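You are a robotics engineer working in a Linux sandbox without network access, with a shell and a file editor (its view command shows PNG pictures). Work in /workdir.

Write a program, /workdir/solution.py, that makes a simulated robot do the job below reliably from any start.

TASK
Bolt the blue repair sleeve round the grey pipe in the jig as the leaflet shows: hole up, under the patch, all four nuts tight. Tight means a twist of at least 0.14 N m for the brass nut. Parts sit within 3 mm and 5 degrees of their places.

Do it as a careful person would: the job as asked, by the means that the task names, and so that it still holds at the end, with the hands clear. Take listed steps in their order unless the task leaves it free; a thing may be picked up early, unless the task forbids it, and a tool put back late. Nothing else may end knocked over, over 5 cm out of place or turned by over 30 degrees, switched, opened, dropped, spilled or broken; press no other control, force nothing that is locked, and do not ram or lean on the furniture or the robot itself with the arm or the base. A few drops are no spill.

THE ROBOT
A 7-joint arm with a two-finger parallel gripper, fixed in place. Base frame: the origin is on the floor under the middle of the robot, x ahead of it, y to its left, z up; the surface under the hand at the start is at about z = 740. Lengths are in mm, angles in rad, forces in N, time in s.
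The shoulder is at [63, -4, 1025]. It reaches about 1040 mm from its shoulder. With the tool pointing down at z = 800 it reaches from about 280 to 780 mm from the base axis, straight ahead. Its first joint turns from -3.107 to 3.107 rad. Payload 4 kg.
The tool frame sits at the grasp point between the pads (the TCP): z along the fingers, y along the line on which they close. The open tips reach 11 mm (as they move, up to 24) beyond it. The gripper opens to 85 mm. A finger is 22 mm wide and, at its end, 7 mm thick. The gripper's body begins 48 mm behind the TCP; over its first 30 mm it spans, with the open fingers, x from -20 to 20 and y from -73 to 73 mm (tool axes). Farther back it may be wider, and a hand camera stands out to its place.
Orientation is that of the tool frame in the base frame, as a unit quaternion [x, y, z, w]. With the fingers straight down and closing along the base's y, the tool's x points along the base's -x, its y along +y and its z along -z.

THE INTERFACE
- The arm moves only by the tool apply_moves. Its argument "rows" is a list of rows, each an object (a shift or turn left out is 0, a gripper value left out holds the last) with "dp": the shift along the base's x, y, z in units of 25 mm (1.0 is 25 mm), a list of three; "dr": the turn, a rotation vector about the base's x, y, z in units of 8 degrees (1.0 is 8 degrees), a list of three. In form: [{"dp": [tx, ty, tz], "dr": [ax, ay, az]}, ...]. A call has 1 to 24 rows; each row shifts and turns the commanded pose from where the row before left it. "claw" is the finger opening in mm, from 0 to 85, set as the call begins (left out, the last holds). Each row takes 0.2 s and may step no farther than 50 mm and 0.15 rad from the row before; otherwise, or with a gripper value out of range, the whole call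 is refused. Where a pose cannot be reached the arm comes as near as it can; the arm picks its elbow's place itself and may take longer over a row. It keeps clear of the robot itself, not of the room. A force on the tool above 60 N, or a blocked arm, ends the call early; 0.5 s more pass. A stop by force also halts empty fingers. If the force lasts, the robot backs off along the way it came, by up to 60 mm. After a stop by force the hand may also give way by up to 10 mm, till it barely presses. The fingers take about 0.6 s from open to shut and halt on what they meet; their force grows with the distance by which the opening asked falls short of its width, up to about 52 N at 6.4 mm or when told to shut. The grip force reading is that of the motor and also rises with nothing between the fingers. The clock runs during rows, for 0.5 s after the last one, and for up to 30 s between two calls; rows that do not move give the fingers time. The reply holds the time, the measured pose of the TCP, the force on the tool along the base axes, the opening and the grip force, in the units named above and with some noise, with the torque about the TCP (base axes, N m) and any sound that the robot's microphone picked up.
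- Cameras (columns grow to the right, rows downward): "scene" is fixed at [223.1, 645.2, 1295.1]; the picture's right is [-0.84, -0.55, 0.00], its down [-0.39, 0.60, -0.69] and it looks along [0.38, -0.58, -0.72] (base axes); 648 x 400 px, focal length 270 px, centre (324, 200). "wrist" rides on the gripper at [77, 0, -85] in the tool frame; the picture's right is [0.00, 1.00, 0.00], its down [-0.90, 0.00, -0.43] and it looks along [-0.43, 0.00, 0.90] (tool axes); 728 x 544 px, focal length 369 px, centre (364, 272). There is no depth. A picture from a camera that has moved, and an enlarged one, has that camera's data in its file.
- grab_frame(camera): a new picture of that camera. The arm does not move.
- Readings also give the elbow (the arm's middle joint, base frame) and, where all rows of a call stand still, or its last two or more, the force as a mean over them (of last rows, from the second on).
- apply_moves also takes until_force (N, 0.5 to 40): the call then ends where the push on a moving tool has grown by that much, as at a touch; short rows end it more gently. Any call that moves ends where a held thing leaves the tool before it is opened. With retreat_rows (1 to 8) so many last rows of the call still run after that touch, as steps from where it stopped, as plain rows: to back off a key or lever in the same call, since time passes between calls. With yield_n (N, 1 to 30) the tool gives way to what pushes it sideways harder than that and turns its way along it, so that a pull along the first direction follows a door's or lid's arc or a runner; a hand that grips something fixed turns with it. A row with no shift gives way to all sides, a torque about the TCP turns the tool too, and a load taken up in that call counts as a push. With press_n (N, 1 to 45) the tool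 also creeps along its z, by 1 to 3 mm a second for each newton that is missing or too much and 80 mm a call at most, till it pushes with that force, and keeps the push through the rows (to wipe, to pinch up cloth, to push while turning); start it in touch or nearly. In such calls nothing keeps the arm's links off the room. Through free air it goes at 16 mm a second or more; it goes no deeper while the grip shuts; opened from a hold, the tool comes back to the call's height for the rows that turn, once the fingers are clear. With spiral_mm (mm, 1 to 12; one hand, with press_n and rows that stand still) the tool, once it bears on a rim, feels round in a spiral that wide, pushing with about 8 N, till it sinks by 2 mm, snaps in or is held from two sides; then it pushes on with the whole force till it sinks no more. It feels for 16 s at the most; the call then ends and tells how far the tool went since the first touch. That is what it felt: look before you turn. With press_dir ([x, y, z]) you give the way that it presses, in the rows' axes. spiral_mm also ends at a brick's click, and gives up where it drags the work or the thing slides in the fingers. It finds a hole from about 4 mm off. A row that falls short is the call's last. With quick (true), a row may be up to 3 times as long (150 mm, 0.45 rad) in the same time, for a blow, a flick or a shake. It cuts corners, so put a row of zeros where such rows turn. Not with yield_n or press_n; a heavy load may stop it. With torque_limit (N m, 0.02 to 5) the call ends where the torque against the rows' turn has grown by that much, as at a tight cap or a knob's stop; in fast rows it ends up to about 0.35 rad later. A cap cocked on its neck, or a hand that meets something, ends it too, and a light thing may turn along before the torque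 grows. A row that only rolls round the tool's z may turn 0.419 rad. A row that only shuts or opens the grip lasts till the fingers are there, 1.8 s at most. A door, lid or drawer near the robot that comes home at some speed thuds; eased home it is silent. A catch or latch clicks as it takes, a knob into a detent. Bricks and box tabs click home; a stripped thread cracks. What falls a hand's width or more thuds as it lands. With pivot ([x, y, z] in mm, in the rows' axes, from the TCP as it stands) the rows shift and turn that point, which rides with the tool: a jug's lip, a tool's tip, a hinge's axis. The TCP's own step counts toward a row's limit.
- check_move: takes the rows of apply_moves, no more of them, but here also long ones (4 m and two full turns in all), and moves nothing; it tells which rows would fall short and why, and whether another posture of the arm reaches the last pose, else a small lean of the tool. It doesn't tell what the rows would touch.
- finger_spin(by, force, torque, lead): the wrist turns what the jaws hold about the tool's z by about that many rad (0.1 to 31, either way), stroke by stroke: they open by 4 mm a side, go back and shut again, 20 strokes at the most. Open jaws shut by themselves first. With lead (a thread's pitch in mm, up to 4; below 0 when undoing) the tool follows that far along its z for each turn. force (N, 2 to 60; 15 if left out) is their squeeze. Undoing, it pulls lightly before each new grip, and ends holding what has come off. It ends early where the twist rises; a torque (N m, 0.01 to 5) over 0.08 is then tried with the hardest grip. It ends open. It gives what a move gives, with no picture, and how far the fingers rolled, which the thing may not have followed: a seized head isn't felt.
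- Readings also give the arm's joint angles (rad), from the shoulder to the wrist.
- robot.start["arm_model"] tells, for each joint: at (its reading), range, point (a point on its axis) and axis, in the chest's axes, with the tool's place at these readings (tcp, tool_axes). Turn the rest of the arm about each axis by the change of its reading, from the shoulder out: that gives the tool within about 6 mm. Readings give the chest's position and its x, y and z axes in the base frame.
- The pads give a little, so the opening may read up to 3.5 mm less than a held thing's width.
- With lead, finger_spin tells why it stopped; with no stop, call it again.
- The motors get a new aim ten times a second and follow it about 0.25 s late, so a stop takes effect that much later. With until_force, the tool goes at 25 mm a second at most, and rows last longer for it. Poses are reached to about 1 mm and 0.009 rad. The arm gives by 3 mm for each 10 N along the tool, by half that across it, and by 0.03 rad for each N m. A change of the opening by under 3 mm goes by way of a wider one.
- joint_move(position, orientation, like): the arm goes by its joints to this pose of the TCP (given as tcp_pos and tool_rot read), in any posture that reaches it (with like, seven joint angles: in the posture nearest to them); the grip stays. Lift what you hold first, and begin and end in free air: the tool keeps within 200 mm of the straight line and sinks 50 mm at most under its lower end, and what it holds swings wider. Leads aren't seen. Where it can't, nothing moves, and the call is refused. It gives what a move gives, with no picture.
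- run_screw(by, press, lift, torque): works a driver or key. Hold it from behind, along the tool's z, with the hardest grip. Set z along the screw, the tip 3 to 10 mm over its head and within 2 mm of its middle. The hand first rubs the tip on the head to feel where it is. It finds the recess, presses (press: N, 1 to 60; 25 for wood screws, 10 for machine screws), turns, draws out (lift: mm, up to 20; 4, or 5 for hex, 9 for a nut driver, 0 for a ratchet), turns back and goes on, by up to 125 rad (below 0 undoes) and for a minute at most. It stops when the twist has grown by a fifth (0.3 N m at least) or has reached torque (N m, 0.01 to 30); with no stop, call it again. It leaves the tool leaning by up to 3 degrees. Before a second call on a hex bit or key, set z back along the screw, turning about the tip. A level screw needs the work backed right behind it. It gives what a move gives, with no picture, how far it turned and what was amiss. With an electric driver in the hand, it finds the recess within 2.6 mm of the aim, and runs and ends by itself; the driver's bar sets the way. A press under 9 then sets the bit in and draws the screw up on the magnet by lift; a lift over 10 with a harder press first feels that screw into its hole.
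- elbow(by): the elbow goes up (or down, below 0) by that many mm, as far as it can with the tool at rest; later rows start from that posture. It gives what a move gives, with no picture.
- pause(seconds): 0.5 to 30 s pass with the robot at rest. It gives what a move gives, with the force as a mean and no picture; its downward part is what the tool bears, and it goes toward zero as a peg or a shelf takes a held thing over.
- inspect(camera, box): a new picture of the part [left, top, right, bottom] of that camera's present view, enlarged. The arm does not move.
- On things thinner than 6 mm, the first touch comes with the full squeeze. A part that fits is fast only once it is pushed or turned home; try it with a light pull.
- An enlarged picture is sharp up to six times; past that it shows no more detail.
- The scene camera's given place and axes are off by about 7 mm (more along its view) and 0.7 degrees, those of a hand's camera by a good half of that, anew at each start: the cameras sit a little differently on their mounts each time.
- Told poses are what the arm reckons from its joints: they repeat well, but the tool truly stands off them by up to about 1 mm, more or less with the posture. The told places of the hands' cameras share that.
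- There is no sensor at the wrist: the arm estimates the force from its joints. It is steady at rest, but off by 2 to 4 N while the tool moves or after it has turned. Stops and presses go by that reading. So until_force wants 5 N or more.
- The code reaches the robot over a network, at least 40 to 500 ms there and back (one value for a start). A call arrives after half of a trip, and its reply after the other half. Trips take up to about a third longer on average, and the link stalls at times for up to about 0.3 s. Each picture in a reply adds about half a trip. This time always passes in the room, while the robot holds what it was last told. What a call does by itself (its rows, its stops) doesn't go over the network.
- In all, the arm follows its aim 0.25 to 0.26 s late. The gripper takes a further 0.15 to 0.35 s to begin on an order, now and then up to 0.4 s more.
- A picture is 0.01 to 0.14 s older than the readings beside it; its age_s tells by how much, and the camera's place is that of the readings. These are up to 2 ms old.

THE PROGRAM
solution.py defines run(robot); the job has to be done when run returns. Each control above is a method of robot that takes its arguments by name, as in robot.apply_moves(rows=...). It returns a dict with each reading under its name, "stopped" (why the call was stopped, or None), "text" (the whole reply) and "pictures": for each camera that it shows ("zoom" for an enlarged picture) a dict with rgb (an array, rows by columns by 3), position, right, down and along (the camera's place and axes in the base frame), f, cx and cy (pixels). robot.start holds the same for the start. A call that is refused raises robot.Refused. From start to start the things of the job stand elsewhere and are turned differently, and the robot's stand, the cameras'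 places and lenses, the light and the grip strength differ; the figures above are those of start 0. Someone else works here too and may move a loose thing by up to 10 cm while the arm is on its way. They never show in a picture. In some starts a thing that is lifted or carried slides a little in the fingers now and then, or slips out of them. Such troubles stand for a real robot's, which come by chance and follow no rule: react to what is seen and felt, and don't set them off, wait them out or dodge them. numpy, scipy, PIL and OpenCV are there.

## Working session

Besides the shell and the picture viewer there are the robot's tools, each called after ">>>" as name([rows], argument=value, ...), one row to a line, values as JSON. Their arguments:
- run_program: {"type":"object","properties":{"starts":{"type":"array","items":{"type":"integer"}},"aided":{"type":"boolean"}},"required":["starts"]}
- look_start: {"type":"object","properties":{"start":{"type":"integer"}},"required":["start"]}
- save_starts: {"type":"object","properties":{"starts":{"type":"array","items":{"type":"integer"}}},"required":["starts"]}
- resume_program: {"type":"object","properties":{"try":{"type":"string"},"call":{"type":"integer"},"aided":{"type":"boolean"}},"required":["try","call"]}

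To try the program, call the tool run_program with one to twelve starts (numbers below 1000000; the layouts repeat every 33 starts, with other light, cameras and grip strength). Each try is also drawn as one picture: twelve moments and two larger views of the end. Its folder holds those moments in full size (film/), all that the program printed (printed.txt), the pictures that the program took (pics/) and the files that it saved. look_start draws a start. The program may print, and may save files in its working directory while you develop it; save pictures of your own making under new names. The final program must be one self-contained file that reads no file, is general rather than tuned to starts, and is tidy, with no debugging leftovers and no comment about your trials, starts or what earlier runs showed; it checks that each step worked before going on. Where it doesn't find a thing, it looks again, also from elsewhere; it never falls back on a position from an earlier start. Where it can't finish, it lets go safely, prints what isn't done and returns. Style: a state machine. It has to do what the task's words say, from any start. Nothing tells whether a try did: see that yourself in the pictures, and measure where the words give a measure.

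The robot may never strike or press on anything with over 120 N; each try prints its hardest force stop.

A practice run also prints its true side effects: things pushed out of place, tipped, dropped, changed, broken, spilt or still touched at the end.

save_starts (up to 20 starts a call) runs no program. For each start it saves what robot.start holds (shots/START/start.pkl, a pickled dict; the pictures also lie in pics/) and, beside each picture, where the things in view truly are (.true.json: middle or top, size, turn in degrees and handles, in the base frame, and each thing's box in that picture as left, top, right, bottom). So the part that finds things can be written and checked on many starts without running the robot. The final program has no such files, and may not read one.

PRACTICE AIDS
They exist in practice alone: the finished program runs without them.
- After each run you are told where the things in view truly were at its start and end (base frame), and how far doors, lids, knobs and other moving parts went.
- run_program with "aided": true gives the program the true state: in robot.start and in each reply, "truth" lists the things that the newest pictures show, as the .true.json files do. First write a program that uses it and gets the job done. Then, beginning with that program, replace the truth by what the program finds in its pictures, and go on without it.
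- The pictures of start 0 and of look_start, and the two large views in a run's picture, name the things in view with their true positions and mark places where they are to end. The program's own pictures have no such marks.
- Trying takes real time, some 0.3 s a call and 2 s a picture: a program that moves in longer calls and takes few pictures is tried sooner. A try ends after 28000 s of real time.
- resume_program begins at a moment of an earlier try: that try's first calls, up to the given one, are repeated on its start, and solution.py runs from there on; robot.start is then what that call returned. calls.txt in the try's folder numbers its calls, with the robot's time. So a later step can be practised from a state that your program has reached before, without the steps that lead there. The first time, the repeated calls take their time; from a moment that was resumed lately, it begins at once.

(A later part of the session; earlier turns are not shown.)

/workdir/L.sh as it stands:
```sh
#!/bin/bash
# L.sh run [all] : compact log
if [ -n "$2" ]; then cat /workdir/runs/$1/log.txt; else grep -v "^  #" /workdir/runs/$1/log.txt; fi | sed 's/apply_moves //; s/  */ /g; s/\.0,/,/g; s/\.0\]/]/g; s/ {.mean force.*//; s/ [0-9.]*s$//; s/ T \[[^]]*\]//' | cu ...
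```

```bash
cd /workdir; cat dev/hooks.py dev/hooks2.py dev/short.py dev/tools.py dev/show.py; cat dev/t_cal.py
```

```text
# ================= dev only
import pickle, time, traceback
np.set_printoptions(precision=2,suppress=True,linewidth=200)
cv2.setNumThreads(1)
LOG=open('log.txt','w')
def log(*a): print(*a,file=LOG,flush=True)
class Rec:
    def __init__(s,r): s.r=r; s.start=r.start; s.Refused=r.Refused; s.calls=[]; s.truth=list(r.start.get('truth',[])); s.n=0
    def __getattr__(s,n):
        f=getattr(s.r,n)
        def g(**kw):
            s.n+=1
            o=f(**kw)
            s.calls.append((n,kw,{k:(v if k!='pictures' else {c:{a:b for a,b in p.items() if a!='rgb'} for c,p in v.items()}) for k,v in o.items()}))
            if o.get('pictures'): s.truth=o.get('truth',[])
            if 'tcp_pos' in o:
                extra={k:v for k,v in o.items() if k not in('stopped','text','clock','tcp_pos','tool_rot','wrist_force','wrist_torque','gripper_width','gripper_force','joint angles','elbow','pictures','truth') and not k.startswith(('joints allow','chest'))}
                log(f'  #{s.n}',n,{k:(len(v) if k=='rows' else v) for k,v in kw.items()},'t',o['clock'],o['tcp_pos'],'F',o['wrist_force'],'T',o['wrist_torque'],'w',o['gripper_width'],o['gripper_force'],o['stopped'] or '',extra or '')
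                if n=='finger_spin' or o['stopped']: log('     TEXT',o['text'].split('clock')[0].replace('\n',' | '))
            else: log(f'  #{s.n}',n,kw.get('box',''))
            return o
        return g
_run=run
def run(robot):
    r=Rec(robot)
    try: _run(r)
    except Exception: log(traceback.format_exc()); print(traceback.format_exc()[-600:])
    pickle.dump(({k:v for k,v in r.start.items() if k!='pictures'},r.calls),open('calls.pkl','wb'))

# ---- tracing of the real program (dev only); goes after hooks.py
STATE={'fits':[],'notes':[]}
JOB=[None]
def _wrap(cls,name,post=None,pre=None):
    f=getattr(cls,name) if cls else globals()[name]
    def g(*a,**k):
        if pre: pre(*a,**k)
        t=time.process_time(); o=f(*a,**k)
        if post: post(o,time.process_time()-t,*a,**k)
        return o
    g.__name__=name
    if cls: setattr(cls,name,g)
    else: globals()[name]=g
def ps(T): return f'[{T[0,3]:.1f} {T[1,3]:.1f} {T[2,3]:.1f}] yaw {yaw_of(T)/DEG:.1f} tilt {angle_between(T[:3,2],Z)/DEG:.1f}'
TN={'studded lower shell':'lower shell','arched upper shell':'upper shell','rubber patch':'patch','holed grey pipe':'pipe','peg board':'peg board','pipe rest':'pipe rest','wrench block':'wrench','thick washer':'washer','brass nut':'nut'}
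def tru(name,T,truth=None):
    c=[t for t in (JOB[0].arm.robot.truth if truth is None else truth) if TN.get(t['name'])==kind_of(name)]
    if not c: return 'truth -'
    t=min(c,key=lambda t:np.linalg.norm(T[:2,3]-t['centre'][:2])); return f"truth {t['centre']} {t['yaw']:.0f} tilt {t['tilt']} d={np.linalg.norm(T[:2,3]-t['centre'][:2]):.1f}"
def _init(o,t,s,r): JOB[0]=s
_wrap(Job,'__init__',_init)
def _look(o,t,s,*a,**k): o.n=s.robot.n; o.truth=s.robot.truth; STATE['last']=o.n
_wrap(Arm,'look',_look)
def _rec(o,t,shape,guess,views,spread,*a,**k):
    n=[k for k,v in SHAPES.items() if v is shape][0]; STATE['rec']=(o,[v.n for v in views])
_wrap(None,'recognise',_rec)
def _conf(o,t,s,name,guess,*a,**k):
    (sc,T),ns=STATE['rec']; STATE['fits'].append((ns,name,T,sc))
    log(f'CONFIRM {name} {o} {sc:.2f} {ps(T)} off {(T-guess)[:3,3]} {tru(name,T)} #{ns[-1]} {t:.1f}s')
_wrap(Bench,'confirm',_conf)
_ch=Bench.check_hold
def _check(s):
    H=s.in_hand; t=time.process_time()
    try: o=_ch(s)
    except Trouble:
        (sc,T),ns=STATE['rec']; STATE['fits'].append((ns,s.held,T,sc)); log(f'HOLD-FAIL {s.held} {sc:.2f} {tru(s.held,T)} #{ns[-1]}'); raise
    (sc,T),ns=STATE['rec']; STATE['fits'].append((ns,s.held,o,sc))
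    log(f'HOLD {s.held} {sc:.2f} moved {(s.in_hand-H)[:3,3]} {turn_between(H,s.in_hand)/DEG} {ps(o)} {tru(s.held,o)} #{ns[-1]} {time.process_time()-t:.1f}s'); return o
Bench.check_hold=_check
def _det(o,t,name,views,*a,**k):
    truth=[x for v in views for x in v.truth]
    log(f'DETECT {name} {[round(float(s),2) for s,_ in o[:4]]} '+(f'{ps(o[0][1])} {tru(name,o[0][1],truth)}' if o else '')+f' {t:.1f}s')
_wrap(None,'detect',_det)
def _cal(o,t,jig,views,*a):
    e=inverse(TOLD_MOUNT)@views[0].mount.pose; log(f'CAL {ps(o)} {agreement(SHAPES["jig"],[o],views)[0]:.2f} mount {e[:3,3]} {turn_between(np.eye(4),e)/DEG} {t:.1f}s')
_wrap(None,'calibrate',_cal)
def _plan(o,t,s,name,*a,**k):
    log(f'PLAN {name} {t:.1f}s '+('NONE' if o is None else f'hold {o[0].hold[:3,3]} z {o[0].hold[:3,2]} w {o[0].width} op {o[0].opening} cost {o[0].cost:.0f} goal {ps(o[1])}'))
_wrap(Hand,'plan',_plan)
_wrap(None,'hole_roll',lambda o,t,pipe,*a:log('ROLL',None if o is None else round(o/DEG,1),tru('pipe',pipe)))
for _n in ('survey','clear_jig','lower_shell','pipe','hole_up','patch','upper_shell','washers','nuts','tighten','finish','recover'):
    if hasattr(Job,_n): _wrap(Job,_n,pre=lambda s,_n=_n:(log('=====',_n,s.arm.reading['clock']),STATE['notes'].append((_n,s.arm.robot.n,dict(s.bench.places),dict(s.bench.pegged),list(s.done)))))
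_ti=Trouble.__init__
def _tr(s,m): _ti(s,m); log('TROUBLE',m)
Trouble.__init__=_tr
_run2=run
def run(robot):
    _run2(robot); j=JOB[0]
    STATE.update(mount=j.arm.mount.pose,places=j.bench.places,level=j.bench.level,done=j.done,rec=None); pickle.dump(STATE,open('state.pkl','wb')); log('END',j.done,'cpu',time.process_time())

# dev: stop after the upper shell
def _stop(s): return None
_stop.__name__='washers'
Job.washers=_stop
TRIES=3
import sys,pickle,glob,time,json
sys.path.insert(0,'/workdir/dev')
from sol import *
np.set_printoptions(precision=2,suppress=True,linewidth=160)
NAMES={'studded lower shell':'lower shell','arched upper shell':'upper shell','rubber patch':'patch','holed grey pipe':'pipe','peg board':'peg board','pipe rest':'pipe rest','wrench block':'wrench','sleeve leaflet':'leaflet'}
def load(f,mount,opening=85.3):
    d=pickle.load(open(f,'rb')); v=View(list(d['pictures'].values())[0],opening,mount); v.truth=d.get('truth',[]); return v
def draw(v,items,others=(),label=None,col=(255,0,0)):
    im=np.ascontiguousarray(np.clip(v.rgb,0,255).astype(np.uint8))
    for sh,T in items:
        if T is None: continue
        for p in visible_edges(v,sh,inverse(v.camera)@T,others)[1]:
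            cv2.circle(im,tuple(np.round(p*16).astype(int).tolist()),10,col,-1,cv2.LINE_AA,4)
    if label: cv2.putText(im,label,(4,16),0,.55,(255,0,255),2)
    return im
def sheet(ims,cols,out,sc=1):
    ims=[cv2.resize(i,(int(728*sc),int(544*sc)),interpolation=cv2.INTER_AREA) for i in ims]
    while len(ims)%cols: ims.append(ims[0]*0)
    cv2.imwrite(out,np.vstack([np.hstack(ims[i:i+cols]) for i in range(0,len(ims),cols)])[...,::-1])
import os
from PIL import Image
class Run:
    """recorded run: views by my call index"""
    def __init__(s,d):
        s.d=d if d.startswith('/') else '/workdir/runs/'+d
        s.start,s.calls=pickle.load(open(s.d+'/calls.pkl','rb'))[:2]; s.mount=Mount()
        fs=sorted([f for f in glob.glob(s.d+'/pics/*.png') if not os.path.basename(f).startswith('000_')],key=lambda f:int(os.path.basename(f).split('_')[0]))
        s.idx=[i+1 for i,c in enumerate(s.calls) if c[2].get('pictures')]
        s.files=dict(zip(s.idx,fs[-len(s.idx):]))
        if os.path.exists(s.d+'/state.pkl'):
            s.state=pickle.load(open(s.d+'/state.pkl','rb')); s.mount.pose=s.state['mount']
    def view(s,n):
        c=s.calls[n-1][2]; p=dict(list(c['pictures'].values())[0]); p['rgb']=np.array(Image.open(s.files[n]).convert('RGB'))
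        w=[x[2]['gripper_width'] for x in s.calls[:n] if 'gripper_width' in x[2]][-1]
        v=View(p,float(np.clip(w,0,86)),s.mount); v.truth=c.get('truth',[]); v.n=n; return v
from tools import *
# show.py cols scale run:n,n,n run:n ...
cols=int(sys.argv[1]); sc=float(sys.argv[2]); ims=[]
for a in sys.argv[3:]:
    d,ns=a.split(':'); r=Run(d)
    for n in ns.split(','):
        n=int(n); n=max(i for i in r.idx if i<=n)
        im=np.array(Image.open(r.files[n]).convert('RGB')); v=r.view(n)
        for (k,name,T,s) in getattr(r,'state',{}).get('fits',[]):
            if n in k:
                for p in visible_edges(v,shape_of(name),inverse(v.camera)@T,())[1]: cv2.circle(im,tuple(np.round(p*16).astype(int).tolist()),int(12/sc),(255,0,0),-1,cv2.LINE_AA,4)
                cv2.putText(im,f'{name} {s:.2f}',(4,535),0,.7,(255,0,255),2)
        cv2.putText(im,f'{d} #{n}',(4,20),0,.7,(255,0,255),2); ims.append(im)
sheet(ims,cols,'/workdir/pics/m.png',sc)
from tools import *
import resource
for s in (0,3,5,6,7,11,15,20):
    r=Run(f'008_start{s}'); z=[i for i in r.idx if r.calls[i-1][0]=='inspect'][:3]; r.mount.pose=TOLD_MOUNT
    wide=[r.view(i) for i in r.idx if i<z[0]-1][-8:]; close=[r.view(j) for i in z for j in (i-1,i)]
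    sc,J=detect('jig',wide,740,(580,330),380)[0]; out=f'{s} {sc:.2f}'
    for vs in (best_views(SHAPES['jig'],J,wide,4),close,close,close):
        J=calibrate(J,vs); e=r.mount.pose-TOLD_MOUNT
        out+=f' | {J[2,3]:.2f} {e[:3,3]} {np.mean([agreement(v.gripper,[v.hand],[v])[0] for v in wide]):.2f}'
    print(out,resource.getrusage(0).ru_maxrss//1024)
    pickle.dump((J,r.mount.pose),open(r.d+'/cal.pkl','wb'))
```

View /workdir/start0/pics/000_scene.png

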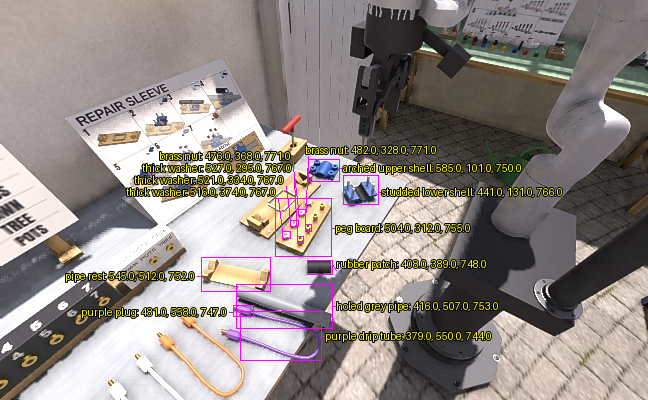

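```bash
cd /workdir; ./L.sh 008_start3 1 | awk '/===== hole_up/{f=1} f' | head -90
```

```text
===== hole_up 142.5
 #58 {'rows': 6, 'claw': 60.0} t 145.6 [705, 334.1, 849.6] F [-0.4, -1.2, -1.3] w 60.4 0.1 
 #59 inspect [284, 101, 440, 217]
ROLL None truth [705, 280, 772] 90 tilt 102 d=1.3
PLAN pipe 0.9s NONE
PLAN pipe 0.9s NONE
PLAN pipe 0.9s NONE
PLAN pipe 0.5s hold [-53. 13.19 13.19] z [ 0. -0.71 -0.71] w 26.8 op 31.3 cost 25 goal [706.2 279.5 774.8] yaw 90.0 tilt 50.0
 #60 {'rows': 24, 'claw': 51.3} t 156.7 [656.6, 235, 873.3] F [-0.6, 0.5, 0.4] w 51.1 0.0 
 #61 {'rows': 5, 'claw': 51.3} t 158.8 [652.9, 225.8, 827.6] F [-0.8, -1.3, -0.3] w 51.1 0.1 
 #62 inspect [0, 0, 728, 544]
CONFIRM pipe True 0.66 [703.7 278.7 773.5] yaw 90.6 tilt 0.1 off [-2.48 -0.5 -1.38] truth [705, 280, 772] 90 tilt 102 d=1.8 #62
PLAN pipe 0.9s NONE
PLAN pipe 0.9s NONE
PLAN pipe 0.9s NONE
PLAN pipe 0.2s hold [-53. 13.19 13.19] z [ 0. -0.71 -0.71] w 26.8 op 31.3 cost 25 goal [706.2 279.5 774.8] yaw 90.0 tilt 50.0
 #63 {'rows': 3, 'claw': 31.3} t 169.5 [660, 226.2, 820.6] F [-2.4, -1.5, -0.2] w 31.2 0.1 
 #64 {'rows': 10, 'until_force': 10} t 172.6 [692.3, 226, 788.2] F [2.2, 2.3, 0.5] w 31.2 0.0 
 #65 {'rows': 3, 'claw': 18.8} t 175.1 [691.9, 225.8, 787.9] F [1.4, 2.5, 0] w 26.8 50.7
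 #66 inspect [0, 0, 728, 544]
HOLD pipe 0.49 moved [-3.79 -0.93 -0.52] [ 0.26 1.81 -0.87] [705.1 274.9 774.5] yaw 91.8 tilt 0.7 truth [706, 281, 774] 90 tilt 93 d=6.2 #66
 #67 {'rows': 3} t 179.0 [692.1, 225.8, 803.8] F [1.4, 1.1, -1.7] w 26.8 50.5 
 #68 {'rows': 8} t 182.6 [707, 230.1, 814.5] F [1.8, 1.3, -1.6] w 26.8 50.7 
 #69 inspect [0, 0, 728, 544]
HOLD pipe 0.68 moved [-0.27 0.07 -0. ] [-0. -0. 0.18] [706.5 278.2 794.7] yaw 89.8 tilt 49.8 truth [706, 284, 793] 90 tilt 143 d=5.9 #69
 #70 {'rows': 1} t 185.5 [707.2, 230, 812.2] F [1.2, 0.9, -0.3] w 26.8 50.9 
 #71 {'rows': 4, 'until_force': 8} t 187.1 [707.4, 230.8, 797.2] F [0.7, 1.2, 1.4] w 26.4 50.4 
 #72 inspect [0, 0, 728, 544]
HOLD pipe 0.68 moved [-1.78 0.1 -5.13] [-0.05 5.12 0.36] [707.4 277.8 783.4] yaw 89.3 tilt 50.2 truth [707, 285, 782] 90 tilt 143 d=7.2 #72
 #73 {'rows': 3} t 189.8 [706.7, 231.1, 805.7] F [2, 0.6, -2.7] w 26.4 50.2 
 #74 inspect [0, 0, 728, 544]
HOLD pipe 0.65 moved [ 0.13 -0.05 0. ] [ 0. -0. 0.23] [706.7 278.0 791.4] yaw 88.9 tilt 50.1 truth [706, 285, 790] 89 tilt 143 d=7.0 #74
 #75 {'rows': 1} t 192.6 [707.6, 233.6, 811.4] F [1, -1, -1.3] w 26.4 50.3 
 #76 {'rows': 4, 'until_force': 8} t 194.3 [707.4, 234, 795.4] F [0.4, -0.8, 2.1] w 26.4 49.7 
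 #77 inspect [0, 0, 728, 544]
HOLD pipe 0.37 moved [-1.2 0.16 -5.56] [-1.92 5.32 -0.04] [707.1 279.2 782.7] yaw 90.1 tilt 48.3 truth [706, 286, 781] 90 tilt 142 d=6.9 #77
 #78 {'rows': 3} t 197.3 [707.5, 233.6, 806.2] F [0.8, 0.4, -1.2] w 26.4 50.5 
 #79 inspect [0, 0, 728, 544]
HOLD pipe 0.70 moved [-0.04 -0.07 0.02] [ 0. -0.02 0.24] [706.8 278.6 792.9] yaw 89.8 tilt 48.2 truth [706, 286, 791] 90 tilt 142 d=7.5 #79
 #80 {'rows': 1} t 199.5 [706.3, 233.4, 806.6] F [0.5, 1.2, -0.7] w 26.4 50.1 {'out of reach, approached as far as the arm can': 'row 1 (row 1: joint 4 at its end (1 is at the shoulder); short by 3.0 
TROUBLE the arm stopped (out of reach)
===== recover 199.5
 #81 {'rows': 10} t 202.9 [693, 236, 804.1] F [-0.1, 1.1, -0.3] w 26.4 50.2 
 #82 {'rows': 4, 'until_force': 8} t 204.9 [696.2, 236, 792.8] F [0.4, 0.4, 6] w 26.8 51.0 
 #83 {'rows': 3, 'claw': 32.8} t 207.2 [696.1, 235.9, 792.7] F [-1.4, -0.1, 1.3] w 33.2 0.5
 #84 {'rows': 6} t 209.2 [657.1, 247.2, 827.3] F [-0.6, -0.1, -0.1] w 33.2 0.0 
===== hole_up 209.2
 #85 {'rows': 11, 'claw': 60.0} t 212.6 [704.6, 227.2, 850.5] F [1.4, 0, 0.5] w 60.4 0.1 
 #86 inspect [281, 106, 433, 219]
ROLL None truth [708, 286, 780] 88 tilt 112 d=6.7
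PLAN pipe 1.0s NONE
PLAN pipe 0.8s NONE
PLAN pipe 0.8s NONE
PLAN pipe 0.2s hold [-53. 13.19 13.19] z [ 0. -0.71 -0.71] w 26.8 op 31.3 cost 25 goal [706.2 279.5 774.8] yaw 90.0 tilt 50.0
 #87 {'rows': 11, 'claw': 51.3} t 220.8 [653.1, 227.7, 827.3] F [0.9, -1.2, 1.3] w 51.1 0.0 
 #88 inspect [0, 0, 728, 544]
CONFIRM pipe False 0.40 [707.6 277.6 771.5] yaw 91.3 tilt 0.3 off [ 1.39 -2.01 -3.32] truth [708, 286, 780] 88 tilt 112 d=8.4 #88
 #89 {'rows': 24, 'claw': 85.0} t 227.6 [693.2, 267.3, 1002.3] F [-1.2, -0.9, 3.3] w 85.2 0.0 
 #90 {'rows': 1, 'claw': 85.0} t 228.7 [693.1, 267.5, 1002.4] F [-0.9, -1, 3.3] w 85.2 0.1
 #91 grab_frame 
 #92 {'rows': 15, 'claw': 85.0} t 233.2 [693.4, 278.4, 1004] F [0.5, 0.7, 1.9] w 85.2 0.0
 #93 grab_frame 
 #94 {'rows': 16, 'claw': 85.0} t 238.0 [685.7, 280.8, 1004.1] F [1.5, -1.1, -0.5] w 85.2 0.0
 #95 grab_frame 
DETECT pipe [0.57, 0.29, 0.29, 0.25] [708.5 285.5 781.9] yaw 88.3 tilt 4.7 truth [708, 286, 780] 88 tilt 112 d=0.7
 #96 {'rows': 24, 'claw': 85.0} t 249.3 [694, 295.4, 935.1] F [-0.8, 1, 0.3] w 85.2 0.0
 #97 grab_frame 
 #98 inspect [220, 79, 529, 311]
 #99 {'rows': 20, 'claw': 85.0} t 255.6 [701.2, 273.6, 934.9] F [0.4, -0.5, 1.6] w 85.2 0.1
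 #100 grab_frame 
 #101 inspect [130, 9, 580, 346]
CONFIRM pipe True 0.62 [708.6 285.4 782] yaw 88.2 tilt 4.9 off [ 0.16 -0.08 0.05] truth [708, 286, 780] 88 tilt 112 d=0.9 #101
PLAN pipe 0.7s NONE
PLAN pipe 0.8s NONE
PLAN pipe 0.7s NONE
PLAN pipe 0.2s hold [-59. 13.19 13.19] z [ 0. -0.71 -0.71] w 26.8 op 31.3 cost 26 goal [706.2 279.5 774.8] yaw 90.0 tilt 50.0
 #102 {'rows': 10, 'claw': 51.3} t 264.5 [652, 227.3, 827.8] F [-0.5, 0.2, -1] w 51.1 0.1 
 #103 inspect [0, 0, 728, 544]
CONFIRM pipe False 0.37 [705.0 278.6 773.5] yaw 91.8 tilt 0.2 off [-1.21 -6.85 -1.29] truth [708, 286, 780] 88 tilt 112 d=8.0 #103
 #104 {'rows': 24, 'claw': 85.0} t 271.2 [692.8, 274, 1003.4] F [-0.1, -1, 2.1] w 85.2 0.0 
 #105 {'rows': 1, 'claw': 85.0} t 272.2 [692.7, 274, 1003.4] F [-0.4, -0.6, 2.1] w 85.2 0.0
 #106 grab_frame 
 #107 {'rows': 15, 'claw': 85.0} t 276.4 [692.8, 285.4, 1003.5] F [-0.9, -0.6, 0.6] w 85.2 0.0
 #108 grab_frame 
 #109 {'rows': 16, 'claw': 85.0} t 280.9 [684.8, 286.2, 1003.5] F [1.5, -1.6, -0.2] w 85.2 0.0
 #110 grab_frame 
DETECT pipe [0.57, 0.48, 0.3, 0.27] [708.5 285.4 782.1] yaw 88.3 tilt 4.8 truth [708, 286, 780] 88 tilt 112 d=0.8
 #111 {'rows': 24, 'claw': 85.0} t 292.5 [693.3, 294.5, 934.1] F [0.2, 1.6, 1.4] w 85.2 0.1
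 #112 grab_frame 
 #113 inspect [218, 78, 530, 311]
```

```bash
cd /workdir; ./L.sh 008_start11 | head -90
```

```text
===== survey 0.0
DETECT jig [0.53, 0.11, 0.1, 0.09] [555.0 179.3 739.8] yaw 90.0 tilt 0.0 truth -
CAL [555.0 180.1 737.4] yaw 90.0 tilt 0.0 0.58 mount [-0.7 -1.04 3.73] [-0.07 0.13 0.09]
CAL [555.1 180.3 736.6] yaw 90.2 tilt 0.0 0.61 mount [-1.06 -1.64 4.87] [-0.13 0.24 -0.06]
CAL [555.1 180.3 735.5] yaw 90.2 tilt 0.0 0.61 mount [-1.09 -2.13 5.9 ] [-0.13 0.24 -0.07]
DETECT peg board [0.54, 0.32, 0.31, 0.28] [443.9 169.3 736] yaw 92.0 tilt 0.0 truth [444, 171, 755] -88 tilt 0 d=1.7
DETECT wrench [0.68, 0.68, 0.68, 0.34] [650.2 19.2 735.4] yaw 86.2 tilt 0.0 truth [650, 19, 760] -94 tilt 0 d=0.2
DETECT lower shell [0.52, 0.52, 0.52, 0.52] [396.9 0.7 735.6] yaw 35.4 tilt 0.0 truth [396, 1, 766] -145 tilt 0 d=0.9
DETECT pipe [0.44, 0.44, 0.39, 0.28] [504.3 404.7 753.5] yaw 97.4 tilt 3.0 truth [504, 405, 758] -83 tilt 97 d=0.4
DETECT patch [0.68, 0.68, 0.68, 0.17] [390.7 309.9 733.7] yaw -29.9 tilt 0.0 truth [391, 310, 748] 150 tilt 0 d=0.4
DETECT upper shell [0.55, 0.55, 0.55, 0.17] [539.9 -9.1 735.1] yaw 68.1 tilt 0.0 truth [539, -9, 750] -112 tilt 0 d=0.9
DETECT pipe rest [0.33, 0.29, 0.2, 0.2] [515.9 368.2 736] yaw 21.5 tilt 0.0 truth [516, 368, 752] 21 tilt 0 d=0.2
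===== clear_jig 40.8
===== lower_shell 40.8
PLAN lower shell 0.1s hold [-0. 0. 26.85] z [ 0. -0. -1.] w 59.6 op 67.6 cost 0 goal [555.1 180.3 745.5] yaw 90.2 tilt 0.0
CONFIRM lower shell True 0.61 [396.5 1.7 735.6] yaw 35.5 tilt 0.0 off [-0.44 0.94 0. ] truth [396, 1, 766] -145 tilt 0 d=0.8 #29
PLAN lower shell 0.0s hold [-0. 0. 26.85] z [ 0. -0. -1.] w 59.6 op 67.6 cost 0 goal [555.1 180.3 745.5] yaw 90.2 tilt 0.0
HOLD lower shell 0.60 moved [0.41 0.79 0.02] [ 0.01 0.17 -0.25] [397.0 2.6 735.4] yaw 35.7 tilt 0.2 truth [397, 2, 766] -145 tilt 0 d=0.6 #33
HOLD lower shell 0.66 moved [-0.03 0.01 0.02] [0. 0.02 0. ] [556.5 181.2 760.4] yaw 90.2 tilt 0.3 truth [556, 181, 791] -90 tilt 1 d=0.5 #36
 TEXT 
HOLD lower shell 0.66 moved [-0. -0. 0.02] [ 0.01 0.01 -0. ] [555.8 180.9 748.4] yaw 90.2 tilt 0.3 truth [555, 180, 779] -90 tilt 0 d=1.2 #39
HOLD lower shell 0.66 moved [-0.02 -0. 0.02] [ 0. 0. -0.] [555.8 180.5 759.8] yaw 90.2 tilt 0.3 truth [555, 180, 791] -90 tilt 0 d=0.9 #41
HOLD lower shell 0.65 moved [ 0. -0.01 0.01] [ 0. -0.01 -0.01] [555.9 180.0 748.2] yaw 90.2 tilt 0.2 truth [555, 180, 779] -90 tilt 0 d=0.9 #44
HOLD lower shell 0.66 moved [-0.02 -0. 0.01] [-0. -0.02 -0. ] [555.3 179.7 757] yaw 90.2 tilt 0.4 truth [555, 180, 788] -90 tilt 0 d=0.4 #46
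 TEXT 
HOLD lower shell 0.66 moved [ 0. -0. 0.01] [ 0. 0.01 -0.01] [555.7 180.1 748.4] yaw 90.2 tilt 0.4 truth [555, 180, 779] -90 tilt 0 d=0.7 #49
HOLD lower shell 0.66 moved [-0.02 0. 0.01] [-0.01 -0.01 -0. ] [555.7 179.7 760.3] yaw 90.2 tilt 0.4 truth [555, 180, 791] -90 tilt 0 d=0.7 #51
HOLD lower shell 0.66 moved [0.01 0.01 0. ] [-0.01 0.03 0.01] [555.4 180.0 748.2] yaw 90.2 tilt 0.1 truth [555, 180, 779] -90 tilt 0 d=0.4 #54
TROUBLE the lower shell does not go down into its place
===== recover 126.5
===== lower_shell 136.0
PLAN lower shell 0.0s hold [-0. 0. 26.85] z [ 0. -0. -1.] w 59.6 op 67.6 cost 0 goal [555.1 180.3 745.5] yaw 90.2 tilt 0.0
CONFIRM lower shell True 0.56 [396.8 1.5 735.9] yaw 35.6 tilt 0.2 off [ 0.2 -0.41 -0.09] truth [396, 1, 766] -145 tilt 0 d=0.9 #61
PLAN lower shell 0.1s hold [-0. 0. 26.85] z [ 0. -0. -1.] w 59.6 op 67.6 cost 0 goal [555.1 180.3 745.5] yaw 90.2 tilt 0.0
HOLD lower shell 0.61 moved [ 0.29 -0.04 0.03] [-0.01 0.08 0.03] [396.4 1.8 735.8] yaw 35.5 tilt 0.2 truth [396, 1, 766] -145 tilt 0 d=0.8 #65
HOLD lower shell 0.66 moved [ 0.01 -0.01 0.03] [-0.01 0.03 -0.06] [555.9 180.4 760] yaw 90.2 tilt 0.2 truth [556, 180, 791] -90 tilt 0 d=0.4 #68
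HOLD lower shell 0.65 moved [0.04 0.05 0.02] [0.04 0.11 0.12] [555.5 180.1 748.3] yaw 90.1 tilt 0.1 truth [555, 180, 779] -90 tilt 0 d=0.5 #71
HOLD lower shell 0.65 moved [ 0.02 -0.01 0.02] [ 0.03 0.03 -0.01] [555.1 180.5 757.4] yaw 90.1 tilt 0.1 truth [555, 180, 788] -90 tilt 0 d=0.5 #73
HOLD lower shell 0.65 moved [-0.02 -0.06 0.03] [ 0.04 0. -0.06] [555.5 180.2 748.2] yaw 90.2 tilt 0.2 truth [555, 180, 779] -90 tilt 0 d=0.5 #76
HOLD lower shell 0.65 moved [-0.02 0.01 0.02] [0.01 0. 0.02] [555.5 180.2 757.6] yaw 90.1 tilt 0.1 truth [555, 180, 788] -90 tilt 0 d=0.5 #78
HOLD lower shell 0.65 moved [-0.01 -0.03 0.03] [ 0.02 -0.01 -0.02] [555.3 180.7 748] yaw 90.2 tilt 0.2 truth [555, 180, 779] -90 tilt 0 d=0.8 #81
HOLD lower shell 0.65 moved [-0.04 -0.02 0.03] [ 0.02 -0.02 -0.01] [554.9 180.5 757.3] yaw 90.2 tilt 0.1 truth [555, 180, 788] -90 tilt 0 d=0.5 #83
HOLD lower shell 0.65 moved [-0.01 -0.02 0.03] [ 0.02 -0. -0. ] [555.7 180.4 747.9] yaw 90.2 tilt 0.2 truth [555, 180, 779] -90 tilt 0 d=0.8 #86
TROUBLE the lower shell does not go down into its place
===== recover 181.6
===== lower_shell 191.0
PLAN lower shell 0.0s hold [-0. 0. 26.85] z [ 0. -0. -1.] w 59.6 op 67.6 cost 0 goal [555.1 180.3 745.5] yaw 90.2 tilt 0.0
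CONFIRM lower shell True 0.55 [397.2 1.4 736.3] yaw 35.4 tilt 0.3 off [ 0.64 -0.35 -0.12] truth [397, 1, 766] -145 tilt 0 d=0.5 #93
PLAN lower shell 0.0s hold [-0. 0. 26.85] z [ 0. -0. -1.] w 59.6 op 67.6 cost 0 goal [555.1 180.3 745.5] yaw 90.2 tilt 0.0
HOLD lower shell 0.62 moved [-0.15 -0.34 1. ] [-0.06 0.24 -0.05] [396.9 1.4 735.3] yaw 35.5 tilt 0.4 truth [397, 1, 766] -145 tilt 0 d=0.4 #97
HOLD lower shell 0.66 moved [-0.05 -0.02 -0. ] [ 0.07 -0.04 -0.02] [555.2 180.7 760.2] yaw 90.2 tilt 0.2 truth [554, 180, 791] -90 tilt 0 d=1.3 #100
HOLD lower shell 0.65 moved [ 0. -0.03 -0. ] [ 0.04 -0.01 0. ] [555.7 179.9 747] yaw 90.2 tilt 0.3 truth [555, 180, 778] -90 tilt 1 d=0.7 #103
CONFIRM lower shell True 0.65 [554.7 180.0 745.3] yaw 90.5 tilt 0.2 off [-0.37 -0.32 -0.15] truth [555, 180, 776] -90 tilt 0 d=0.3 #106
===== pipe 215.9
PLAN pipe 1.6s hold [-53. 0. 18.66] z [ 0. -0. -1.] w 26.8 op 34.8 cost 0 goal [554.7 180.0 767.9] yaw 90.5 tilt 0.0
CONFIRM pipe True 0.59 [503.5 404.6 753.5] yaw 97.4 tilt 2.7 off [-0.81 -0.08 0.01] truth [504, 405, 758] -83 tilt 97 d=0.7 #108
PLAN pipe 0.8s hold [-53. 0. 18.66] z [ 0. -0. -1.] w 26.8 op 34.8 cost 0 goal [554.7 180.0 767.9] yaw 90.5 tilt 0.0
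HOLD pipe 0.68 moved [-0.36 -0.23 -0.03] [-0. 0.03 0.36] [503.2 404.1 753.6] yaw 97.1 tilt 2.7 truth [503, 405, 758] -83 tilt 97 d=0.9 #112
HOLD pipe 0.70 moved [-0.09 -0.08 -0.01] [ 0. 0. -0.08] [554.6 180.5 788] yaw 90.5 tilt 0.0 truth [555, 181, 793] -90 tilt 97 d=0.7 #115
HOLD pipe 0.67 moved [-0.09 -0.06 -0.03] [-0. 0.03 -0.02] [554.1 179.9 768.2] yaw 90.5 tilt 0.1 truth [554, 180, 773] -90 tilt 97 d=0.1 #118
CONFIRM pipe True 0.68 [554.7 181.4 767.8] yaw 90.4 tilt 0.1 off [-0.07 1.45 -0.01] truth [555, 180, 772] -90 tilt 97 d=1.5 #121
===== hole_up 243.8
ROLL None truth [555, 180, 772] -90 tilt 97 d=0.3
PLAN pipe 0.2s hold [-53. 13.19 13.19] z [ 0. -0.71 -0.71] w 26.8 op 31.3 cost 40 goal [554.7 180.0 767.9] yaw 90.5 tilt 80.0
CONFIRM pipe True 0.55 [557.2 179.6 767.8] yaw 90.9 tilt 0.6 off [ 2.43 -1.77 -0.06] truth [555, 180, 772] -90 tilt 97 d=2.2 #125
PLAN pipe 0.2s hold [-53. 13.19 13.19] z [ 0. -0.71 -0.71] w 26.8 op 31.3 cost 40 goal [554.7 180.0 767.9] yaw 90.5 tilt 80.0
HOLD pipe 0.20 moved [0.54 2.25 5.03] [-0.53 -1.78 0.37] [559.7 179.8 766.1] yaw 88.9 tilt 1.2 truth [555, 180, 772] -90 tilt 98 d=4.7 #129
HOLD pipe 0.68 moved [ 0.71 -0.36 -3.11] [ 0.01 1.61 -0.29] [555.8 180.2 790.6] yaw 89.9 tilt 79.8 truth [558, 179, 794] -90 tilt 178 d=2.5 #132
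HOLD pipe 0.55 moved [-0.02 -0.05 0.01] [ 0. -0.01 -0.02] [553.7 179.4 768.7] yaw 90.4 tilt 80.1 truth [556, 179, 772] -90 tilt 179 d=2.4 #135
CONFIRM pipe True 0.61 [554.4 180.9 769.4] yaw 90.3 tilt 80.0 off [-0.33 0.96 1.57] truth [555, 179, 772] -90 tilt 179 d=2.0 #138
===== hole_up 272.2
ROLL None truth [555, 179, 772] -90 tilt 179 d=1.0
PLAN pipe 0.2s hold [-53. 13.19 13.19] z [ 0. -0.71 -0.71] w 26.8 op 31.3 cost 40 goal [554.7 180.0 767.9] yaw 90.5 tilt 80.0
CONFIRM pipe True 0.47 [560.7 177.3 765.7] yaw 89.0 tilt 0.8 off [ 5.98 -3.62 -2.12] truth [555, 179, 772] -90 tilt 179 d=6.0 #142
PLAN pipe 0.2s hold [-53. 13.19 13.19] z [ 0. -0.71 -0.71] w 26.8 op 31.3 cost 40 goal [554.7 180.0 767.9] yaw 90.5 tilt 80.0
TROUBLE the pipe does not sit well in the fingers
HOLD-FAIL pipe 0.18 truth [555, 178, 772] -90 tilt 171 d=13.0 #146
===== recover 286.5
===== hole_up 293.8
ROLL None truth [555, 178, 772] -90 tilt 172 d=2.0
PLAN pipe 0.1s hold [-53. 13.19 13.19] z [ 0. -0.71 -0.71] w 26.8 op 31.3 cost 40 goal [554.7 180.0 767.9] yaw 90.5 tilt 80.0
CONFIRM pipe True 0.43 [556.2 181.4 769.8] yaw 89.8 tilt 0.8 off [1.44 4.85 1.95] truth [555, 178, 772] -90 tilt 172 d=3.6 #154
PLAN pipe 0.2s hold [-53. 13.19 13.19] z [ 0. -0.71 -0.71] w 26.8 op 31.3 cost 40 goal [554.7 180.0 767.9] yaw 90.5 tilt 80.0
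TROUBLE the pipe does not sit well in the fingers
HOLD-FAIL pipe 0.35 truth [555, 178, 772] -90 tilt 171 d=29.6 #158
===== recover 310.2
 TEXT 
===== hole_up 318.2
ROLL None truth [556, 178, 779] -89 tilt 156 d=2.3
PLAN pipe 0.2s hold [-53. 13.19 13.19] z [ 0. -0.71 -0.71] w 26.8 op 31.3 cost 40 goal [554.7 180.0 767.9] yaw 90.5 tilt 80.0
```

```bash
cd /workdir; for s in 5 6 7; do echo "--- $s"; grep CAL runs/008_start$s/log.txt | tail -1 | cut -c1-120; ./L.sh 008_start$s 1 | awk '/===== patch/{f=1} /===== upper/{f=0} f' | grep -v "inspect\|grab_frame\|PLAN" | head -22; done; grep -n -i "patch" dev/x1.py
```

```text
--- 5
CAL [705.1 228.4 738.1] yaw 90.0 tilt 0.0 0.64 mount [-2.63 -2.43  1.93] [ 0.11 -0.2  -0.13] 0.6s
===== patch 193.0
 #78 {'rows': 13, 'claw': 60.0} t 197.7 [477.3, 397.5, 818.2] F [0.6, 1.8, -1.4] w 60.0 0.0 
CONFIRM patch True 0.68 [477.2 396.3 736.2] yaw 96.7 tilt 0.0 off [ 0.13 -0.21 -0.02] truth [477, 398, 748] 97 tilt 0 d=1.7 #79
 #80 {'rows': 3, 'claw': 40} t 200.0 [477.6, 397.7, 807.8] F [0.5, 2.1, -1.7] w 40.1 0.0 
 #81 {'rows': 10, 'until_force': 10} t 202.8 [477.4, 397.3, 762.3] F [-1.7, -2.5, 0.9] w 40.1 0.2 
 #82 {'rows': 3, 'claw': 27.5} t 204.6 [477.2, 397.8, 763.3] F [-1.2, -3.2, 2.5] w 31.2 20.5
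HOLD patch 0.69 moved [-0.06 0.37 0. ] [ 0. -0.2 0.04] [477.6 396.3 736] yaw 96.6 tilt 0.2 truth [477, 398, 748] 97 tilt 0 d=1.8 #83
 #84 {'rows': 3} t 207.7 [477.7, 398, 778.5] F [0.1, -4.2, 1] w 31.2 20.8 
 #85 {'rows': 12} t 211.3 [706, 229.4, 831.9] F [-1, -2.5, 2.3] w 30.4 16.5 
HOLD patch 0.70 moved [-0.41 -0. 1.82] [-0.6 -0.39 0.04] [706.3 227.6 802.7] yaw 90.0 tilt 0.9 truth [706, 230, 815] 90 tilt 0 d=2.4 #86
 #87 {'rows': 1} t 214.1 [706.7, 229.7, 830.7] F [-1.6, -3.3, 0.6] w 30.4 17.1 
 #88 {'rows': 7, 'until_force': 8} t 216.4 [706.1, 229.8, 799.2] F [0.6, 2.1, 2.3] w 30.4 16.4 
HOLD patch 0.69 moved [ 0.03 0.01 -0.01] [-0. 0.01 0.04] [706.4 228.3 770.7] yaw 90.0 tilt 0.0 truth [706, 231, 783] 90 tilt 1 d=2.7 #89
 #90 {'rows': 3, 'claw': 36.4} t 220.5 [706.2, 229.9, 799.6] F [0.6, 1.7, 1.8] w 36.5 0.1
 #91 {'rows': 6} t 222.5 [706.6, 229.5, 855] F [-0.6, 1.6, 0.3] w 36.5 0.0 
CONFIRM patch True 0.57 [705.7 229.7 770.6] yaw 90.0 tilt 0.5 off [-0.22 1.36 0.09] truth [706, 231, 781] 90 tilt 3 d=1.4 #92
--- 6
CAL [656.1 280.7 740.3] yaw 90.0 tilt 0.0 0.64 mount [-2.65 -1.79  6.48] [0.01 0.03 0.19] 0.4s
===== patch 335.9
 #152 {'rows': 12, 'claw': 60.0} t 339.4 [500, 456.7, 819.9] F [-0.2, 1.2, -1.3] w 60.5 0.1 
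CONFIRM patch True 0.67 [500.4 457.4 738.5] yaw 76.7 tilt 0.0 off [ 0.17 -0.17 -0. ] truth [499, 457, 748] 77 tilt 0 d=1.4 #153
 #154 {'rows': 3, 'claw': 40} t 341.2 [500.1, 457, 810.2] F [-0.4, 0.5, -0.6] w 40.3 0.1 
 #155 {'rows': 10, 'until_force': 10} t 343.9 [499.6, 456.6, 764.7] F [0.1, 0.4, 1.1] w 40.3 0.1 
 #156 {'rows': 3, 'claw': 27.5} t 345.7 [499.7, 457, 765.3] F [0.2, 0.6, 1.9] w 30.4 9.7
HOLD patch 0.70 moved [-0.46 0.38 0.5 ] [ 0.14 -0.93 0.2 ] [500.4 456.7 738.3] yaw 76.4 tilt 1.0 truth [499, 457, 748] 77 tilt 0 d=1.4 #157
 #158 {'rows': 3} t 348.1 [499.7, 457.3, 781] F [-0.6, -0.4, 0.4] w 30.4 10.3 
 #159 {'rows': 11} t 350.2 [575.7, 370.4, 840.7] F [2.8, -2.1, 1.4] w 27.3 0.0 stopped in row 7: the held thing left the tool; the commanded pose is now the measured one {'stopped in row 7': 'the held
 TEXT 
TROUBLE the arm stopped (stopped in row 7: the held thing left the tool; the commanded pose is now the measured one)
===== recover 350.2
 #160 {'rows': 6} t 352.2 [572.4, 373.7, 895.8] F [1.3, 0.7, -0.5] w 27.3 0.0 
===== patch 352.2
 #161 {'rows': 4, 'claw': 60.0} t 354.3 [574.4, 373.5, 894.7] F [0.6, 0.9, 1] w 60.5 0.1
CONFIRM patch False 0.25 [582.8 365.6 813.6] yaw 89.8 tilt 0.9 off [ 6.06 -4.61 0.16] truth [499, 452, 748] 78 tilt 0 d=120.4 #162
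 #163 {'rows': 22, 'claw': 85.0} t 360.4 [577.9, 362.5, 1055] F [-0.3, 1.4, 0.5] w 85.2 0.1
 #165 {'rows': 16, 'claw': 85.0} t 364.8 [580.5, 371.2, 1054.4] F [-0.5, 0.8, 1.6] w 85.2 0.1
 #167 {'rows': 15, 'claw': 85.0} t 369.5 [570.8, 379.6, 1055.2] F [0.6, -0.1, -0.5] w 85.2 0.0
DETECT patch [0.65, 0.65, 0.65, 0.28] [500.0 452.8 738.5] yaw 77.9 tilt 0.0 truth [499, 452, 748] 78 tilt 0 d=1.3
 #169 {'rows': 24, 'claw': 85.0} t 377.1 [487.2, 453.1, 901.5] F [-1, 0.5, 1.2] w 85.2 0.0
 #172 {'rows': 20, 'claw': 85.0} t 382.7 [504.1, 442.9, 901.3] F [1, 0.1, 0.5] w 85.2 0.0
--- 7
CAL [654.6 379.7 742.7] yaw 90.2 tilt 0.0 0.63 mount [-2.14  3.42 -0.69] [ 0.37 -0.2   0.05] 0.5s
===== patch 221.5
 #110 {'rows': 18, 'claw': 60.0} t 226.8 [274.4, 655.2, 822.5] F [0.3, -0.4, -0.5] w 60.5 0.1 
CONFIRM patch False 0.11 [272.6 658.1 740.8] yaw 95.4 tilt 0.0 off [-0.85 4.07 -0.08] truth [485, 555, 748] -90 tilt 0 d=236.1 #111
 #112 {'rows': 19, 'claw': 85.0} t 232.1 [283.2, 646.2, 973.7] F [0.4, -1.5, -3] w 85.1 0.1
 #114 {'rows': 15, 'claw': 85.0} t 236.6 [276.2, 653.2, 972.9] F [0.3, -1.2, -1.2] w 85.1 0.1
 #116 {'rows': 15, 'claw': 85.0} t 240.7 [261.4, 652.2, 973.5] F [3, 0.6, 1.4] w 85.1 0.1
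DETECT patch [0.21, 0.19, 0.16, 0.12] [377.8 617.6 740.8] yaw 89.9 tilt 0.0 truth [485, 555, 748] -90 tilt 0 d=124.1
 #118 {'rows': 20, 'claw': 85.0} t 248.3 [507.9, 77.4, 1023.1] F [1, -0.3, -3] w 85.1 0.1
 #120 {'rows': 9, 'claw': 85.0} t 251.7 [500.1, 273.3, 1022.4] F [0.1, -0.8, -1.6] w 85.1 0.1
 #122 {'rows': 9, 'claw': 85.0} t 254.8 [494.1, 465.1, 1022.2] F [0.8, -0.5, -0.7] w 85.1 0.1
 #124 {'rows': 7, 'claw': 85.0} t 257.5 [457.2, 606.5, 1021.6] F [0.3, 0.8, -0.3] w 85.1 0.0
 #126 {'rows': 24, 'claw': 85.0} t 263.8 [618.6, 517.3, 1005.2] F [0.4, -0.7, -1] w 85.1 0.1 
 #127 {'rows': 2, 'claw': 85.0} t 265.2 [618.5, 516.9, 1004.9] F [0.4, 0.5, -2.5] w 85.1 0.1
 #129 {'rows': 7, 'claw': 85.0} t 267.8 [643.9, 384.5, 1019.1] F [1.2, 0.1, -0.8] w 85.1 0.1
 #131 {'rows': 7, 'claw': 85.0} t 270.6 [670.9, 237.8, 1023] F [1.1, 0, -0.2] w 85.1 0.1
 #133 {'rows': 8, 'claw': 85.0} t 273.6 [665.7, 71.2, 1023.3] F [0.7, 0.8, 1.1] w 85.1 0.0
DETECT patch [0.6, 0.6, 0.6, 0.31] [483.9 555.0 740.6] yaw 90.0 tilt 0.0 truth [485, 555, 748] -90 tilt 0 d=1.1
 #135 {'rows': 18, 'claw': 85.0} t 281.3 [474.5, 554.7, 896.3] F [0, -0.6, -2.1] w 85.1 0.0
 #138 {'rows': 20, 'claw': 85.0} t 287.2 [490.7, 547.4, 896.4] F [1.5, -0.4, -1.4] w 85.1 0.0
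CONFIRM patch True 0.64 [484.4 554.6 741] yaw 90.1 tilt 0.6 off [ 0.47 -0.37 0.42] truth [485, 555, 748] -90 tilt 0 d=0.7 #140
 #141 {'rows': 8, 'claw': 60.0} t 291.4 [486, 555.2, 822.9] F [0.6, -0.5, 0] w 60.5 0.2 
CONFIRM patch True 0.65 [484.6 554.4 741] yaw 90.1 tilt 0.6 off [ 0.2 -0.17 -0.07] truth [485, 555, 748] -90 tilt 0 d=0.7 #142
61:    job('patch',guess('rubber patch',-1.6),pointing(0,place=(0,0,3)),32.5,two(A),op=6,squeeze=4)
```

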